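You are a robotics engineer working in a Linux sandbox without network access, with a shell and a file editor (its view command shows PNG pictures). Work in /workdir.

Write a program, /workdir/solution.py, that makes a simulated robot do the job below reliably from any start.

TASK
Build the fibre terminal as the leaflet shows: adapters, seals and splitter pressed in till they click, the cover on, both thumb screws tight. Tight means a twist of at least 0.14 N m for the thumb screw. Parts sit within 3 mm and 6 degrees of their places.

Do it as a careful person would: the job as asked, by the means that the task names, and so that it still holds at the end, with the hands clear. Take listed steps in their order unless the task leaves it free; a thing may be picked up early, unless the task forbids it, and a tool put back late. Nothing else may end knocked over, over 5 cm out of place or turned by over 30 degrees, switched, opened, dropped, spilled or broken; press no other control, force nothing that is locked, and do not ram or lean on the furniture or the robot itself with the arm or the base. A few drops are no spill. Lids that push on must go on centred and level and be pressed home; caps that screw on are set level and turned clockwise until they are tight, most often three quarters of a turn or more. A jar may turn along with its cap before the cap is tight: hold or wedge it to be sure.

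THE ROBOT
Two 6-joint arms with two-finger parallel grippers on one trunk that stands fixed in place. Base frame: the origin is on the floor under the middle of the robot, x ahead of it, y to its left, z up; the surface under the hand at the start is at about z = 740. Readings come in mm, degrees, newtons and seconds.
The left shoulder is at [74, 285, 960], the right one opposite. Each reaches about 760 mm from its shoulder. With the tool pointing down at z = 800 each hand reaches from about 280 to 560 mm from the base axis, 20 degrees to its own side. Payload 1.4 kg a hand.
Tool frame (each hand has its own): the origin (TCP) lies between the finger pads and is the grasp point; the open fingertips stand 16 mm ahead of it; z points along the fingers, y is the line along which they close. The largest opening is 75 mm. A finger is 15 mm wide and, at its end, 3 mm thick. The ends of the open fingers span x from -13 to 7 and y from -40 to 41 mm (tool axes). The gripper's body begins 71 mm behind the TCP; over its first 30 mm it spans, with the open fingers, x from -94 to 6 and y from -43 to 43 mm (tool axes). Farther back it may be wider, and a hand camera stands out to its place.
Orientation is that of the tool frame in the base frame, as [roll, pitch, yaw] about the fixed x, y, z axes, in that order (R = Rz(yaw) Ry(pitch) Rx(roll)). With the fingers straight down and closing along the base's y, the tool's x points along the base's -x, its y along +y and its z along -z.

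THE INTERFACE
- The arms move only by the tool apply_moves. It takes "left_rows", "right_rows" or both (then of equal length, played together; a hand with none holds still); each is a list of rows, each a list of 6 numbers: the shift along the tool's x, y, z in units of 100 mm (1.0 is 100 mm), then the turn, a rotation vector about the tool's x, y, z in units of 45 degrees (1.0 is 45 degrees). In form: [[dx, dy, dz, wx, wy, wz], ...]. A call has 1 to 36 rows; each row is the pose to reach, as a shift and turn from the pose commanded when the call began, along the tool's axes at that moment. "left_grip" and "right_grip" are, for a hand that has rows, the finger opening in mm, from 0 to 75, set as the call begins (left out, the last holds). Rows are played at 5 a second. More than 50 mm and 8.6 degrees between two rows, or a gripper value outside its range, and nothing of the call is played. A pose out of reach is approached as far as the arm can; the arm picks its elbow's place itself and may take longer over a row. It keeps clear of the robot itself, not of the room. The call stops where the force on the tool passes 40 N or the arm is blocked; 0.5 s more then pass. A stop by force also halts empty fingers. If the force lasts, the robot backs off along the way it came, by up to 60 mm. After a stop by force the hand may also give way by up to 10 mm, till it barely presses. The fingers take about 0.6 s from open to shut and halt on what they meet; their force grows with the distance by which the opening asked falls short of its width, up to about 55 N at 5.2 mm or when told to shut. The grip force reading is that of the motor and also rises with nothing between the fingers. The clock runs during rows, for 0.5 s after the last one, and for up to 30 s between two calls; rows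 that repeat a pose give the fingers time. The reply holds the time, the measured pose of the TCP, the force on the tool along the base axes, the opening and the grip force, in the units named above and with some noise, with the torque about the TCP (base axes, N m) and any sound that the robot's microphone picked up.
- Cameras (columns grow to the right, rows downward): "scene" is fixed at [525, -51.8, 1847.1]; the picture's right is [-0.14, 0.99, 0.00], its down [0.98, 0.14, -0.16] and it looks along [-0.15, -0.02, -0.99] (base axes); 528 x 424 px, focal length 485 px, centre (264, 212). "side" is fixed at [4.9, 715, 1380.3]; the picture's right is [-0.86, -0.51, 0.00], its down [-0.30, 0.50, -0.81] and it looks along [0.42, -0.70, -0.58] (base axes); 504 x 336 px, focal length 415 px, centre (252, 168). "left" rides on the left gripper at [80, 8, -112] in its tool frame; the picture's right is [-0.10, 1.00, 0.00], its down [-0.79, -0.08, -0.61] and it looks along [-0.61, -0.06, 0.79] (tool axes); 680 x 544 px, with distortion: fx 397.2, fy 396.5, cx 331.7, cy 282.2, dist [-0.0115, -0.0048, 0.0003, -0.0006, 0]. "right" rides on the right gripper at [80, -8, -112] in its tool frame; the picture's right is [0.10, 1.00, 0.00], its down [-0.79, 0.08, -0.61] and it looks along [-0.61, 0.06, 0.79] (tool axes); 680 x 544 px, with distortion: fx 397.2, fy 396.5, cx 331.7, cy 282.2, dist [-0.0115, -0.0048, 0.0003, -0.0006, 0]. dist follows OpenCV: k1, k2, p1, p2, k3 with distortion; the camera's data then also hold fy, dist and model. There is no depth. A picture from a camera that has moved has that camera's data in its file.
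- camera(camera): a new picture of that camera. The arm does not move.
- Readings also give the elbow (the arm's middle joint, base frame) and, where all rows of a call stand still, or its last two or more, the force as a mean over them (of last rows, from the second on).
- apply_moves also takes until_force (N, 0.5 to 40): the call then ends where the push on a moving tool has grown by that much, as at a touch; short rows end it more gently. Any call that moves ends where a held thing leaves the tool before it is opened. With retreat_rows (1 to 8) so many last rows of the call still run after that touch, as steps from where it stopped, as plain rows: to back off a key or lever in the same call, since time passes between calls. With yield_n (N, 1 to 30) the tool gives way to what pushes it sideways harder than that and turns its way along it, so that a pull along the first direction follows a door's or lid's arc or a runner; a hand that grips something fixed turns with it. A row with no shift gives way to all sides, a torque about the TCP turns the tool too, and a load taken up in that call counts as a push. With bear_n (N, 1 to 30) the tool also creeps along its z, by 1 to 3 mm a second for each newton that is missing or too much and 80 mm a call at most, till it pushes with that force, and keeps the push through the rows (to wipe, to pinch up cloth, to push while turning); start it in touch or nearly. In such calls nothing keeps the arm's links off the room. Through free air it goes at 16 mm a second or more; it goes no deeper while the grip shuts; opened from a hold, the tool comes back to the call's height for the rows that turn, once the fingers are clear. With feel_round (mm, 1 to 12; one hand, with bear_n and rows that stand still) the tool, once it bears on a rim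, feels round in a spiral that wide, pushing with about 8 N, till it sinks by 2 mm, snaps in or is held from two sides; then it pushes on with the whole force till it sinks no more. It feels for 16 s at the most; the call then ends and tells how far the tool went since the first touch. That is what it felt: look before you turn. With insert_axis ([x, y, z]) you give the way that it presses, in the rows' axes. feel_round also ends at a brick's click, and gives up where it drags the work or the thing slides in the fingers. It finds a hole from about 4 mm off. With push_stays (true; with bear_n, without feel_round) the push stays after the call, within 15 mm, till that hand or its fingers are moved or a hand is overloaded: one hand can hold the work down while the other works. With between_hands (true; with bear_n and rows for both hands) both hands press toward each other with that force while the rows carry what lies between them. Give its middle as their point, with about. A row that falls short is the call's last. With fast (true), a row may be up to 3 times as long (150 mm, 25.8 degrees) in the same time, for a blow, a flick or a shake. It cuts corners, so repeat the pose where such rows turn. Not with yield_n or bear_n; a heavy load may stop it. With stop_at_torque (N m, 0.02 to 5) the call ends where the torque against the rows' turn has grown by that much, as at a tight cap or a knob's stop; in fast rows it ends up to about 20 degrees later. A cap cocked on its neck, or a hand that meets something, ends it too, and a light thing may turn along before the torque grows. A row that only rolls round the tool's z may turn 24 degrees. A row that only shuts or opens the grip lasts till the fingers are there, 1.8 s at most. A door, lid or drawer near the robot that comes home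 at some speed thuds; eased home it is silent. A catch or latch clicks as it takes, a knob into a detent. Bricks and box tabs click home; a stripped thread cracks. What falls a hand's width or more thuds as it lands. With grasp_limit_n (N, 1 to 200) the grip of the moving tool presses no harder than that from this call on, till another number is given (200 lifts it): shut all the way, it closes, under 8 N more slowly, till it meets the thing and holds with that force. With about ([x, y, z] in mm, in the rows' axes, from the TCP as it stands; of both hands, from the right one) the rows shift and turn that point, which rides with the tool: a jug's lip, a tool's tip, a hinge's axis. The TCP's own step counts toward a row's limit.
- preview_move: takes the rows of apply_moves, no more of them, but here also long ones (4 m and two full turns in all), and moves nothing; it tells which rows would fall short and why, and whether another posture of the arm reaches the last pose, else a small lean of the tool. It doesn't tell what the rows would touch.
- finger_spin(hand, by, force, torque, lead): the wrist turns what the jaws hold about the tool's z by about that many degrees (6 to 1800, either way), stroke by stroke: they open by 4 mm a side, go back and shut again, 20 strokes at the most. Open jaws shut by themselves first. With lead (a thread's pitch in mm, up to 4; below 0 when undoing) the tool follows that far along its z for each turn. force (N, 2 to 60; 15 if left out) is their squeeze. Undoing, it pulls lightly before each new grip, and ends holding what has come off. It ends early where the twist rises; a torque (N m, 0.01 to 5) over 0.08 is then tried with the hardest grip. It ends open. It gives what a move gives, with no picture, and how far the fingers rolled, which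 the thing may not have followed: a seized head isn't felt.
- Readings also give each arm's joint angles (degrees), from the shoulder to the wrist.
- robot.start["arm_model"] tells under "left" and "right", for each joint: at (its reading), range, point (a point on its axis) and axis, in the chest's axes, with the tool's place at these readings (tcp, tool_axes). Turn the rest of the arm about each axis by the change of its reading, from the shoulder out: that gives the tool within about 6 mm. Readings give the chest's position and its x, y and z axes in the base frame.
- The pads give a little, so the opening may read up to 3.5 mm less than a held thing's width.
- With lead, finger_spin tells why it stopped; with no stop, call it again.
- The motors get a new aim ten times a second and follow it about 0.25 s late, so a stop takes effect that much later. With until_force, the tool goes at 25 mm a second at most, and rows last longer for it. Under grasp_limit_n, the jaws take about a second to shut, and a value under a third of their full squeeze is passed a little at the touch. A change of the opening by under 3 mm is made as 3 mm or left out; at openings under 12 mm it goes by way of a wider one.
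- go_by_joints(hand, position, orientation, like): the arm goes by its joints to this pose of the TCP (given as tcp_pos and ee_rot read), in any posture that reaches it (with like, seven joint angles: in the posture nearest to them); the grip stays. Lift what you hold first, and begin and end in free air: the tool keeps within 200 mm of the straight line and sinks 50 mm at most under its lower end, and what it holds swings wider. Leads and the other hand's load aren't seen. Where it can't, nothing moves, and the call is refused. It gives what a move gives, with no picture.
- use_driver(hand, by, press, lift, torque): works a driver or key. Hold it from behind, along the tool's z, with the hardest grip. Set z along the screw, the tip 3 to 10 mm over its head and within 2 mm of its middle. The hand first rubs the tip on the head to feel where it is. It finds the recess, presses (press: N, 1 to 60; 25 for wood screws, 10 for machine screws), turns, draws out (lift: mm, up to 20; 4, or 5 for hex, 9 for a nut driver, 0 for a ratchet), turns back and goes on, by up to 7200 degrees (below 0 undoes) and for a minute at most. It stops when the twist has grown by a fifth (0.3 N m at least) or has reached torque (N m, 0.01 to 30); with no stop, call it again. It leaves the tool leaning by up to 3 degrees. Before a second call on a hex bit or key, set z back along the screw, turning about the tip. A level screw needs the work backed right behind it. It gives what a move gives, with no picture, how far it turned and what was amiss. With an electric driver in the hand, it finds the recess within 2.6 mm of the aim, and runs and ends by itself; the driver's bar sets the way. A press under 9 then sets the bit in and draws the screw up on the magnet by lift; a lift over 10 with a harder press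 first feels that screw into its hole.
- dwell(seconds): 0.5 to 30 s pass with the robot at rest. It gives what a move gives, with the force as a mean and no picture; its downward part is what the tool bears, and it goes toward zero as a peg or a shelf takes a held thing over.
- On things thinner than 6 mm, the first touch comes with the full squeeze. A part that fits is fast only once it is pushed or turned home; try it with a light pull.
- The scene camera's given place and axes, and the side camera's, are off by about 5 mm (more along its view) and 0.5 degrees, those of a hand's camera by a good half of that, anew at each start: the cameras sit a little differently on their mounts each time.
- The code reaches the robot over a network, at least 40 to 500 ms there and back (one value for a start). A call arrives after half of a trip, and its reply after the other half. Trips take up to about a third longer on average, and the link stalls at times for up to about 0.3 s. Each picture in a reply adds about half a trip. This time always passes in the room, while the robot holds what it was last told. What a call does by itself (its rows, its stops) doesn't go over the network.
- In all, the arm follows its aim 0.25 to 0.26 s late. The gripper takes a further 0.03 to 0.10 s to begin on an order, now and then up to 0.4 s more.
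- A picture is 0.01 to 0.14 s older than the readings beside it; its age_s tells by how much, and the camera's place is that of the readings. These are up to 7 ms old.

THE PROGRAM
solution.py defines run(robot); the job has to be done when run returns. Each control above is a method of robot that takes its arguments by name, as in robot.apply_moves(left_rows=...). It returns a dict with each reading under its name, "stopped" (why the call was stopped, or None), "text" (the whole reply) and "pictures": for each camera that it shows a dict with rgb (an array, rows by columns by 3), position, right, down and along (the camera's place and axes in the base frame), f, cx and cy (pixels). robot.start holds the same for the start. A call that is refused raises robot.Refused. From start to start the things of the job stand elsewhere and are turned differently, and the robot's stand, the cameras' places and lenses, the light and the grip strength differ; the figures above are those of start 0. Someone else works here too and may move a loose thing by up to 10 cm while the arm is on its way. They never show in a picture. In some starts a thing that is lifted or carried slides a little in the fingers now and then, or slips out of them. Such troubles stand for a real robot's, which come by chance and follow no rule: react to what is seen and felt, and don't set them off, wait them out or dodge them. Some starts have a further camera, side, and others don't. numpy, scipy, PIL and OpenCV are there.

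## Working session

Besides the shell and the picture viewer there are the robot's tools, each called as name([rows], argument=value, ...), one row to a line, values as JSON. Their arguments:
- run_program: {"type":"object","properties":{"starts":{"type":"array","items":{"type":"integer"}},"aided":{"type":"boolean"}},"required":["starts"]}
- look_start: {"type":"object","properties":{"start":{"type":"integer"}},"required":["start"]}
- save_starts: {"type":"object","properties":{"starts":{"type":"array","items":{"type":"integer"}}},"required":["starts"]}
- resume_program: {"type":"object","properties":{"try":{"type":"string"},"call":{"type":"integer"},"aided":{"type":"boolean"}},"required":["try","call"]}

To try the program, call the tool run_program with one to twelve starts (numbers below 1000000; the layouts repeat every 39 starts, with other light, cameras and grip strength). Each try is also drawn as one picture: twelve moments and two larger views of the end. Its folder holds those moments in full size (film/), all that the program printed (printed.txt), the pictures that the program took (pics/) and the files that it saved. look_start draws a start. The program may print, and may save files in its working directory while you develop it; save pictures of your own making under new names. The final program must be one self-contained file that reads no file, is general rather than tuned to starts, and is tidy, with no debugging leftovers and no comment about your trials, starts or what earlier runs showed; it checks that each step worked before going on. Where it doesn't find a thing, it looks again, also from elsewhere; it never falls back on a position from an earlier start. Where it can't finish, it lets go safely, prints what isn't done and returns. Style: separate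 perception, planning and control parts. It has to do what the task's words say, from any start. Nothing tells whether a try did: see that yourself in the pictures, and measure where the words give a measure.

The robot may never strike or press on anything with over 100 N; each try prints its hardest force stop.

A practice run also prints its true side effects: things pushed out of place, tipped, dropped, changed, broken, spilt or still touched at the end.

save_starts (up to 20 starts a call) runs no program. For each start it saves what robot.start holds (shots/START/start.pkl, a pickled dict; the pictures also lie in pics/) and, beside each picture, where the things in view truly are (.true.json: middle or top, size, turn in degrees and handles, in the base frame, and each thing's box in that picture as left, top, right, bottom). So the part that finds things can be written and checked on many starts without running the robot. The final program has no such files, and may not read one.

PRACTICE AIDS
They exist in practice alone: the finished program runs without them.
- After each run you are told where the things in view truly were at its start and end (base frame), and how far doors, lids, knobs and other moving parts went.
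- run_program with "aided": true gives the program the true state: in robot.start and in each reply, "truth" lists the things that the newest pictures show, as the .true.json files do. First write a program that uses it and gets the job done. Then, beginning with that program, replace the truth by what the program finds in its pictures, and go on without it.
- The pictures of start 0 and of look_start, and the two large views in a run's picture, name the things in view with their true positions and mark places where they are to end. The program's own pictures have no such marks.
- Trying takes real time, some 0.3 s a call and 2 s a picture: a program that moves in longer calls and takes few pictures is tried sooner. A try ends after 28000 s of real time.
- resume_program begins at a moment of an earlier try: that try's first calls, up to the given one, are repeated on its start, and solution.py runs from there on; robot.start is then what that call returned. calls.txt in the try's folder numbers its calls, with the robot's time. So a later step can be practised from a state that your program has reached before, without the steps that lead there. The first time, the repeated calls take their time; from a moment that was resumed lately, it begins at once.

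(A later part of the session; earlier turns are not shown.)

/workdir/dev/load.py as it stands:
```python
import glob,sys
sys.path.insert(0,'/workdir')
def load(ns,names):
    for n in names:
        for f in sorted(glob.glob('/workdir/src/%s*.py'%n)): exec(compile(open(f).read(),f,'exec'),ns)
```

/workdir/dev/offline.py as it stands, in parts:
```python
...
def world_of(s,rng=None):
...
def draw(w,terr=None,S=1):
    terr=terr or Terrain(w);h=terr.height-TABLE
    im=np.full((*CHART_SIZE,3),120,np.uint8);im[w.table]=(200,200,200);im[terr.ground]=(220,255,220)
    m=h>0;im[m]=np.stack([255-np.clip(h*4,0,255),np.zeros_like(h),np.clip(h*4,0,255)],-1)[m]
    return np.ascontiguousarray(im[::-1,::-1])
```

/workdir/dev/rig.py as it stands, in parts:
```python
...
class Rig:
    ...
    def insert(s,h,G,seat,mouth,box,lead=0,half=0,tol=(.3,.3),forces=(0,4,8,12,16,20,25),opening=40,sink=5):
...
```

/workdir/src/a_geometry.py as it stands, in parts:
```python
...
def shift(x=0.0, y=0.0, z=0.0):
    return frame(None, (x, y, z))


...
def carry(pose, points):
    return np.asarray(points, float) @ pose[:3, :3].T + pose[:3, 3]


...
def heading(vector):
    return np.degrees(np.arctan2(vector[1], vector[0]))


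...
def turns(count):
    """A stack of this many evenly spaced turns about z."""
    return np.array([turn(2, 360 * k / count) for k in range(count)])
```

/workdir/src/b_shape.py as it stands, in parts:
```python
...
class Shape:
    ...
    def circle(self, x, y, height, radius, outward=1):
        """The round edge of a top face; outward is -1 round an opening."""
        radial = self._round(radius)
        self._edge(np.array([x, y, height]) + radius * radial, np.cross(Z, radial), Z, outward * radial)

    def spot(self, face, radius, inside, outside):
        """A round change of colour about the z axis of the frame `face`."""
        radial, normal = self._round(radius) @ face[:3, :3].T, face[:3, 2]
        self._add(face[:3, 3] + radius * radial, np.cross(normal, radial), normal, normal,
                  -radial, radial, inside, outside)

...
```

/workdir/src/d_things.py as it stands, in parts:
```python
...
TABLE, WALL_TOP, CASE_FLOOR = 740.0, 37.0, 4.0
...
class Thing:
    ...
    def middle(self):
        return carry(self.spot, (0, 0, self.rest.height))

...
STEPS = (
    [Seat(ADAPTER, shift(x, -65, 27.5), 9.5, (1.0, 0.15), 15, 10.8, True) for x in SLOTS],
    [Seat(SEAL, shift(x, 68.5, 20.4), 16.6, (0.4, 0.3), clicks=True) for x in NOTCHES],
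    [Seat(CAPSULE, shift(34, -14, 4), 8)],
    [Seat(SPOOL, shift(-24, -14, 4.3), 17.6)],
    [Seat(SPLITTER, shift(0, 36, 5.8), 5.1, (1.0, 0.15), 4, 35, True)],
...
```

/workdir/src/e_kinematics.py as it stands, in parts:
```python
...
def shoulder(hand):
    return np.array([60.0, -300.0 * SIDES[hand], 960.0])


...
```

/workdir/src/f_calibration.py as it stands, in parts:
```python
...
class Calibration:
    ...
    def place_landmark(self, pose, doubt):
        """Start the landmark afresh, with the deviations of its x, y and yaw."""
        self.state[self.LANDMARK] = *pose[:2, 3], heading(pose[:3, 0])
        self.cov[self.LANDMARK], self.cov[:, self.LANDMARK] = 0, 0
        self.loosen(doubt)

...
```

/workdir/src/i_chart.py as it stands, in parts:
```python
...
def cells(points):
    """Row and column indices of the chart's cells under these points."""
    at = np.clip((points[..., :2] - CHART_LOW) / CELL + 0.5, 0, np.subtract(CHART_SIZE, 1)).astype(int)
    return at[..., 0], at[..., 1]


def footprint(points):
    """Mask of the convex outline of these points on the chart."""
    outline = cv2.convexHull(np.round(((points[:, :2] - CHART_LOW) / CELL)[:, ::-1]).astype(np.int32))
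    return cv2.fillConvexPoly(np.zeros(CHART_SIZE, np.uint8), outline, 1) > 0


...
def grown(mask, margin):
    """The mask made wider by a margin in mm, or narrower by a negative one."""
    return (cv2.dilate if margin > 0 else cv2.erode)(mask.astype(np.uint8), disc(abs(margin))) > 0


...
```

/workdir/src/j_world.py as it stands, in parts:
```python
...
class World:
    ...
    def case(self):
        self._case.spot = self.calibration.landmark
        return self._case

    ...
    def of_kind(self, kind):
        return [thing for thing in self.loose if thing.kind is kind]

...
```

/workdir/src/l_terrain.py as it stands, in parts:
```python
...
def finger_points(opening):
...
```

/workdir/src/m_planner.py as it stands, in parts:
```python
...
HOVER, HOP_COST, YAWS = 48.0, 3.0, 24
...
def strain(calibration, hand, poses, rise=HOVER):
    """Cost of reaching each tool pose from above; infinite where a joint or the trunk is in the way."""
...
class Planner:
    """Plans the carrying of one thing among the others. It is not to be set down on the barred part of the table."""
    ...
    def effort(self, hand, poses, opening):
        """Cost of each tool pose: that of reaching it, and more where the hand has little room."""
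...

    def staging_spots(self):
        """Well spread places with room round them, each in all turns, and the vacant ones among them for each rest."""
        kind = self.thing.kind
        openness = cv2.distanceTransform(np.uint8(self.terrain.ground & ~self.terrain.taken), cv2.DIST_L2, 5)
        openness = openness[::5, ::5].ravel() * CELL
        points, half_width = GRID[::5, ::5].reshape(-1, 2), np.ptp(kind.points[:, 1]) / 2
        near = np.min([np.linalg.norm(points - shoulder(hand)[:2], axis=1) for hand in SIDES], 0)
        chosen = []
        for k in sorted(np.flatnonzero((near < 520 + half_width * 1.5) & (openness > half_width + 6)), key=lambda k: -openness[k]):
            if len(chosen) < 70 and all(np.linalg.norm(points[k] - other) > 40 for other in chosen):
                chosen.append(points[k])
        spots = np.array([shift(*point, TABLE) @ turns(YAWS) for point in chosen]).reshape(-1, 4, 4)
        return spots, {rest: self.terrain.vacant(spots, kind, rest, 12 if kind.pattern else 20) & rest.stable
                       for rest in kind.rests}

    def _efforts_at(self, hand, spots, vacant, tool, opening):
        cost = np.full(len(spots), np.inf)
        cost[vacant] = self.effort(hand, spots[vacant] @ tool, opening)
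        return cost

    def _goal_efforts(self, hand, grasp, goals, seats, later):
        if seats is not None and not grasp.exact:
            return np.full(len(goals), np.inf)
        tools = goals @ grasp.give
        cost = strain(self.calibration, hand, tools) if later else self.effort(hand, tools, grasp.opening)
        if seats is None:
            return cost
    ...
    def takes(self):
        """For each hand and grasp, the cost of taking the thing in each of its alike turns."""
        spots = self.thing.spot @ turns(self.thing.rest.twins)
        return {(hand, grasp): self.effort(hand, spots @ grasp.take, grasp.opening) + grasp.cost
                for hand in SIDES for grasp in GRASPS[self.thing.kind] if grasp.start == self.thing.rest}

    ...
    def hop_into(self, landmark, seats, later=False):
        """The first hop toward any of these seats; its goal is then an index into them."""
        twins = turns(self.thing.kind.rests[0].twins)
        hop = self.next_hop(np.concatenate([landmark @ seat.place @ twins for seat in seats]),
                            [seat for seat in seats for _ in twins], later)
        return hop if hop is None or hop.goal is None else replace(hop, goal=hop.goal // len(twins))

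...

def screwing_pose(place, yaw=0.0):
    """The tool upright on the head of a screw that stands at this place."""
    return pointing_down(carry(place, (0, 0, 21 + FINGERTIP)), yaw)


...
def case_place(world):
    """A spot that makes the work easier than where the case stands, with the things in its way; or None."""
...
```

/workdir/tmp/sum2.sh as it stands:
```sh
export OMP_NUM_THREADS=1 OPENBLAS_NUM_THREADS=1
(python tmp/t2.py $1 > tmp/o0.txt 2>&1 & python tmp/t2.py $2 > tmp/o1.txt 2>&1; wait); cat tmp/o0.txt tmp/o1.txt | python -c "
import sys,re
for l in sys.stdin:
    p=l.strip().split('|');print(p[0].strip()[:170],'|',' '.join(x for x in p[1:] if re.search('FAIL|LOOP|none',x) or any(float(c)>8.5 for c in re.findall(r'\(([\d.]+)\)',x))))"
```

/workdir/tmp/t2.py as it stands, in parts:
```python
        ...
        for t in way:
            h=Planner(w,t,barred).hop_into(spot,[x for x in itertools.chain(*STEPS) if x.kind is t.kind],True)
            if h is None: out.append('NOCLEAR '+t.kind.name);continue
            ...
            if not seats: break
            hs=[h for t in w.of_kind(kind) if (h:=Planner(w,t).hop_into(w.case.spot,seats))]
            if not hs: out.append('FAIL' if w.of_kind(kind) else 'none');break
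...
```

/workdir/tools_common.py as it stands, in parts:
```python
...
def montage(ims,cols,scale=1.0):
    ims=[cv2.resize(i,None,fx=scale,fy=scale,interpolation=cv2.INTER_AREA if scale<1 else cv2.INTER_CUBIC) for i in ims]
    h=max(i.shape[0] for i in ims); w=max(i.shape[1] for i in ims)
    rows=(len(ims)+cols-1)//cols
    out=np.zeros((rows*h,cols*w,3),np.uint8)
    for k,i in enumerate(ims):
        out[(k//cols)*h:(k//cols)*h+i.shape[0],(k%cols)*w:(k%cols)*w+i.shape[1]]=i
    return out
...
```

```bash
cd /workdir; export OMP_NUM_THREADS=1; cat > tmp/t4.py <<'E'
import sys; sys.path.insert(0,'/workdir/dev')
from offline import *
ims=[]
for s,c in ((5,None),(15,None)):
    w=world_of(s);spot,_=case_place(w);w.calibration.place_landmark(spot,(1,1,1))
    w.loose=[t for t in w.loose if t.kind in (COVER,HOLDER)];w.filled=list(itertools.chain(*STEPS[:-2]))
    t=w.of_kind(COVER)[0];p=Planner(w,t);print(s,t.middle,heading(t.spot[:3,0]),heading(spot[:3,0]))
    print('takes',[(h[0],g.width,round(-np.degrees(np.arcsin(g.take[2,0]))),v.min().round(1)) for (h,g),v in p.takes.items() if v.min()<99])
    goals=spot@STEPS[-2][0].place@turns(2)
    print('goal',[(h[0],round(-np.degrees(np.arcsin(g.take[2,0]))),p._goal_efforts(h,g,goals,STEPS[-2]*2,False).min().round(1),strain(w.calibration,h,goals@g.give).min().round(1)) for h in SIDES for g in GRASPS[COVER] if g.exact])
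    sp,vac=p.staging_spots();v=vac[t.rest];print(len(sp)//24,v.sum())
    im=draw(w)[::-1,::-1].copy()
    for q,ok in zip(sp[::24],v.reshape(-1,24).any(1)): r,c=cells(q[:3,3]);cv2.circle(im,(int(c),int(r)),3,(0,160,0) if ok else (0,0,255),-1)
    ims.append(im[::-1,::-1])
cv2.imwrite('tmp/a.png',montage(ims,2))
E
python tmp/t4.py
```

```text
5 [633. 295. 751.] -36.0 -75.00000000000003
takes [('l', 14, 35, np.float64(1.4)), ('l', 14, 45, np.float64(2.2)), ('l', 14, 45, np.float64(7.6)), ('l', 14, 45, np.float64(7.2)), ('l', 14, 52, np.float64(3.0)), ('l', 44, 35, np.float64(3.1)), ('l', 44, 45, np.float64(3.3)), ('l', 44, 45, np.float64(8.2)), ('l', 44, 52, np.float64(4.0))]
goal [('l', 0, np.float64(inf), np.float64(inf)), ('l', 12, np.float64(inf), np.float64(inf)), ('l', -12, np.float64(inf), np.float64(inf)), ('l', 24, np.float64(inf), np.float64(inf)), ('l', -24, np.float64(inf), np.float64(inf)), ('r', 0, np.float64(0.0), np.float64(0.0)), ('r', 12, np.float64(0.0), np.float64(0.0)), ('r', -12, np.float64(0.0), np.float64(0.0)), ('r', 24, np.float64(0.0), np.float64(0.0)), ('r', -24, np.float64(0.0), np.float64(0.0))]
43 514
15 [649. 278. 751.] -77.0 90.0
takes [('l', 14, 45, np.float64(7.3)), ('l', 44, 35, np.float64(2.4)), ('l', 44, 45, np.float64(3.2)), ('l', 44, 45, np.float64(8.2)), ('l', 44, 45, np.float64(8.2)), ('l', 44, 52, np.float64(4.0))]
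goal [('l', 0, np.float64(inf), np.float64(inf)), ('l', 12, np.float64(inf), np.float64(inf)), ('l', -12, np.float64(inf), np.float64(inf)), ('l', 24, np.float64(inf), np.float64(inf)), ('l', -24, np.float64(inf), np.float64(inf)), ('r', 0, np.float64(0.0), np.float64(0.0)), ('r', 12, np.float64(0.0), np.float64(0.0)), ('r', -12, np.float64(0.0), np.float64(0.0)), ('r', 24, np.float64(0.0), np.float64(0.0)), ('r', -24, np.float64(0.0), np.float64(0.0))]
44 596
```

View /workdir/tmp/a.png

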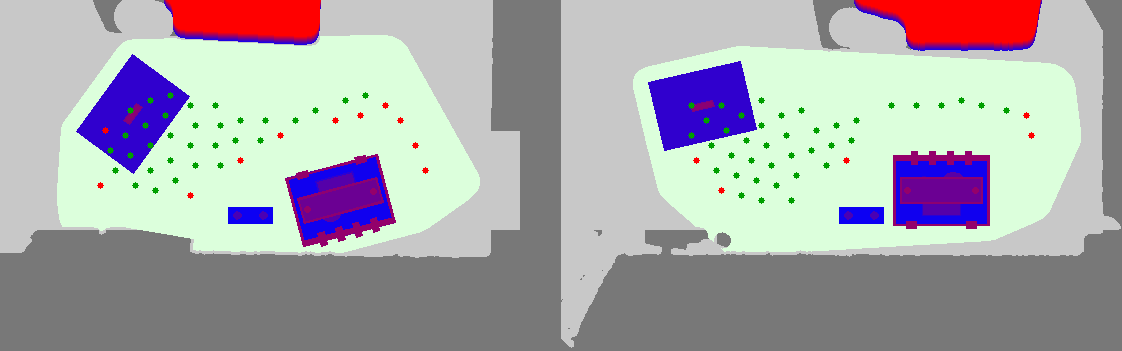

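```bash
cd /workdir; export OMP_NUM_THREADS=1; python - <<'E'
p='/workdir/src/m_planner.py';s=open(p).read()
a=s.index('    def staging_spots');b=s.index('    def _efforts_at')
s=s[:a]+'''    def staging_spots(self):
        """Places for the thing, each in all turns, and for each rest the vacant ones among them.

        They are the places nearest to both shoulders, those nearest to either, and the roomiest.
        """
        kind, terrain = self.thing.kind, self.terrain

        def vacant(points, rest):
            spots = (np.array([shift(*point, TABLE) for point in points]).reshape(-1, 1, 4, 4) @ turns(YAWS))
            spots = spots.reshape(-1, 4, 4)
            return spots, terrain.vacant(spots, kind, rest, 10 if kind.pattern else 20) & rest.stable

        points = GRID[::5, ::5][(terrain.ground & ~terrain.taken)[::5, ::5]]
        points = points[vacant(points, self.thing.rest)[1].reshape(-1, YAWS).any(1)]
        reaches = np.array([np.linalg.norm(points - shoulder(hand)[:2], axis=1) for hand in SIDES])
        room = cv2.distanceTransform(np.uint8(~terrain.taken), cv2.DIST_L2, 5)[cells(points)] * CELL
        chosen = []
        for merit, spacing in ((reaches.max(0), 22), (np.abs(reaches.min(0) - 400), 45),
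                               (np.maximum(reaches.min(0), 470) - np.minimum(room, 120), 45)):
            for _ in range(22):
                if np.any(merit < np.inf):
                    chosen.append(points[merit.argmin()])
                    merit = np.where(np.linalg.norm(points - chosen[-1], axis=1) < spacing, np.inf, merit)
        return vacant(chosen, self.thing.rest)[0], {rest: vacant(chosen, rest)[1] for rest in kind.rests}

'''+s[b:]
s=s.replace('''def screwing_pose''','''def plan_hop(world, things, seats, landmark, barred=False, later=False):
    """The best next hop that brings one of these things toward one of the seats; else one that makes room for it."""
    hops = [Planner(world, thing, barred).hop_into(landmark, seats, later) for thing in things]
    if any(hops):
        return min(filter(None, hops), key=lambda hop: hop.cost)
    for thing in things:
        near = [other for other in world.loose if other is not thing and other.kind in GRASPS
                and np.linalg.norm(other.middle - thing.middle) < 260]
        for other in sorted(near, key=lambda other: np.linalg.norm(other.middle - thing.middle)):
            freed = Planner(world, thing, barred, [other]).hop_into(landmark, seats, later)
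            if freed:
                hand = carry(thing.spot @ freed.take, np.r_[BODY, finger_points(75)])
                hop = Planner(world, other, barred | grown(footprint(hand), 10)).hop_into(
                    landmark, seats_of(other.kind), later=True)
                if hop:
                    return hop
    return None


def screwing_pose''')
open(p,'w').write(s)
p='/workdir/src/d_things.py';s=open(p).read()
s+='''

def seats_of(kind):
    return next(step for step in STEPS if step[0].kind is kind)
'''
open(p,'w').write(s)
p='/workdir/tmp/t2.py';s=open(p).read()
s=s.replace("Planner(w,t,barred).hop_into(spot,[x for x in itertools.chain(*STEPS) if x.kind is t.kind],True)","plan_hop(w,[t],seats_of(t.kind),spot,barred,True)")
s=s.replace("""hs=[h for t in w.of_kind(kind) if (h:=Planner(w,t).hop_into(w.case.spot,seats))]""","hs=list(filter(None,[plan_hop(w,w.of_kind(kind),seats,w.case.spot)]))")
open(p,'w').write(s)
E
bash tmp/sum2.sh "5 9 15 25 3" "35 8 33 36 6"
```

```text
5 n 23 t 6 10 clr adapterRx0(3.0) clr sealR0(7.5) clr splitterRx0(3.1) clr screwR12(3.8) clr screwR12(3.4) caseL12(1.1)[ 460. -120.] | spoo R52(10.3) Rx0(1.2)  deck Lx12(10.6) Rx-24(5.2)  cove FAIL 
9 n 19 t 5 13 clr spoolRx0(3.1) clr sealR35f(4.5) clr splitterRx0(3.0) caseR0(1.0)[ 480. -300.] | adap Rx0(0.0) Rx0(0.0) Rx12(0.5) FAIL 
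15 n 24 t 6 12 clr adapterRx0(3.1) clr adapterRx0(3.2) clr adapterR24(4.9) clr sealR0(7.2) caseR35(1.4)[ 480. -200.] | seal R35f(4.4) Rx0(0.0) R35(11.3) L40f(3.1) Rx0(0.0)  cove L35(11.0) Rx-24(4.2) 
25 n 25 t 7 15 clr sealR40f(3.1) clr splitterRx0(3.3) clr screwR0(3.2) caseR35(2.4)[ 480. -320.] | cove L45(8.9) Rx-12(1.3) 
3 n 21 t 6 13 clr screwR0(3.1) caseR12(0.3)[380. -80.] | seal R40f(3.1) Rx0(0.0) L35(9.1) L40f(3.1) Lx0(0.0) 
35 n 23 t 4 11 clr sealR40f(3.1) clr splitterRx0(3.2) caseR35(1.6)[ 440. -180.] | cove L35(12.3) R45(7.5) Rx-12(1.3) 
8 n 25 t 5 18 clr capsuleRx0(3.1) clr screwR0(3.1) caseR35(1.6)[ 460. -160.] | cove L35(11.2) R35(5.1) Rx0(0.0) 
33 n 19 t 5 15 caseR12(1.2)[420. -20.] | seal R40f(3.0) Rx0(0.0) R-24(9.9) R40f(4.0) Lx-12(0.7) 
36 n 21 t 7 12 clr capsuleRx0(3.1) clr adapterRx0(3.1) clr screwR0(3.1) caseL12(0.2)[ 380. -100.] | seal L35f(3.9) Rx0(0.0) L35(9.1) L40f(3.1) Rx0(0.0) 
6 n 26 t 5 23 clr spoolRx0(3.1) clr adapterRx0(3.1) clr adapterRx0(3.1) clr splitterRx0(3.1) caseL24(1.1)[ 420. -200.] | seal R12(7.5) R40f(3.1) Rx0(0.0) R35(10.2) R40f(3.0) Rx0(0.0) 
```

```bash
cd /workdir
export OMP_NUM_THREADS=1; cat > tmp/t5.py <<'E'
import sys; sys.path.insert(0,'/workdir/dev')
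from offline import *
def tl(g): return round(-np.degrees(np.arcsin(g.take[2,0])))
w=world_of(5);spot,_=case_place(w);w.calibration.place_landmark(spot,(1,1,1))
w.loose=[t for t in w.loose if t.kind in (COVER,HOLDER)];w.filled=list(itertools.chain(*STEPS[:-2]))
t=w.of_kind(COVER)[0];p=Planner(w,t);sp,vac=p.staging_spots();v=vac[t.rest]
for k in range(6):
    print(sp[24*k,:2,3],v[24*k:24*k+24].sum(),[(h[0],g.width,tl(g),np.isfinite(strain(w.calibration,h,sp[24*k:24*k+24][v[24*k:24*k+24]]@g.take)).sum().item(),np.isfinite(p.effort(h,sp[24*k:24*k+24][v[24*k:24*k+24]]@g.take,g.opening)).sum().item()) for h in SIDES for g in GRASPS[COVER] if not g.askew and tl(g) in (24,35,45) and g.width<20])
w=world_of(9);spot,way=case_place(w);print(spot[:2,3],heading(spot[:3,0]),[x.kind.name for x in way]);w.calibration.place_landmark(spot,(1,1,1))
t=max(w.of_kind(ADAPTER),key=lambda t:t.middle[0]);w.loose=[x for x in w.loose if x not in way]
for fill in ([],STEPS[0][:3]):
    w.filled=list(fill);p=Planner(w,t)
    print([(h[0],g.width,tl(g),g.askew,v.min().round(1).item()) for (h,g),v in p.takes.items() if v.min()<99],p.hop_into(spot,STEPS[0][3:]) is not None)
E
python tmp/t5.py
```

```text
[590.   0.] 4 [('l', 14, 24, 0, 0), ('l', 14, 35, 1, 1), ('l', 14, 45, 2, 2), ('r', 14, 24, 0, 0), ('r', 14, 35, 0, 0), ('r', 14, 45, 0, 0)]
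[580.  20.] 2 [('l', 14, 24, 0, 0), ('l', 14, 35, 1, 1), ('l', 14, 45, 1, 1), ('r', 14, 24, 0, 0), ('r', 14, 35, 0, 0), ('r', 14, 45, 0, 0)]
[570.  40.] 2 [('l', 14, 24, 1, 1), ('l', 14, 35, 1, 1), ('l', 14, 45, 1, 1), ('r', 14, 24, 0, 0), ('r', 14, 35, 0, 0), ('r', 14, 45, 0, 0)]
[530. 100.] 2 [('l', 14, 24, 1, 1), ('l', 14, 35, 1, 1), ('l', 14, 45, 1, 1), ('r', 14, 24, 0, 0), ('r', 14, 35, 0, 0), ('r', 14, 45, 1, 0)]
[560.  70.] 2 [('l', 14, 24, 1, 1), ('l', 14, 35, 1, 1), ('l', 14, 45, 1, 1), ('r', 14, 24, 0, 0), ('r', 14, 35, 0, 0), ('r', 14, 45, 0, 0)]
[550.  90.] 4 [('l', 14, 24, 1, 1), ('l', 14, 35, 1, 1), ('l', 14, 45, 1, 1), ('r', 14, 24, 0, 0), ('r', 14, 35, 0, 0), ('r', 14, 45, 1, 1)]
[ 480. -300.] 105.00000000000001 ['spool', 'seal', 'splitter']
[('r', 27.4, 45, True, 9.3)] True
[('r', 27.4, 45, True, 9.3)] True
```

```bash
cd /workdir; ls; wc -l src/*
```

```text
dev
pics
runs
shots
solution.py
src
src_old
start0
tmp
tools_common.py
  117 src/a_geometry.py
  142 src/b_shape.py
  197 src/c_edges.py
  280 src/d_things.py
   69 src/e_kinematics.py
  129 src/f_calibration.py
   70 src/g_sight.py
  132 src/h_arm.py
  135 src/i_chart.py
  163 src/j_world.py
   92 src/k_grasps.py
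   68 src/l_terrain.py
  300 src/m_planner.py
 1894 total
```

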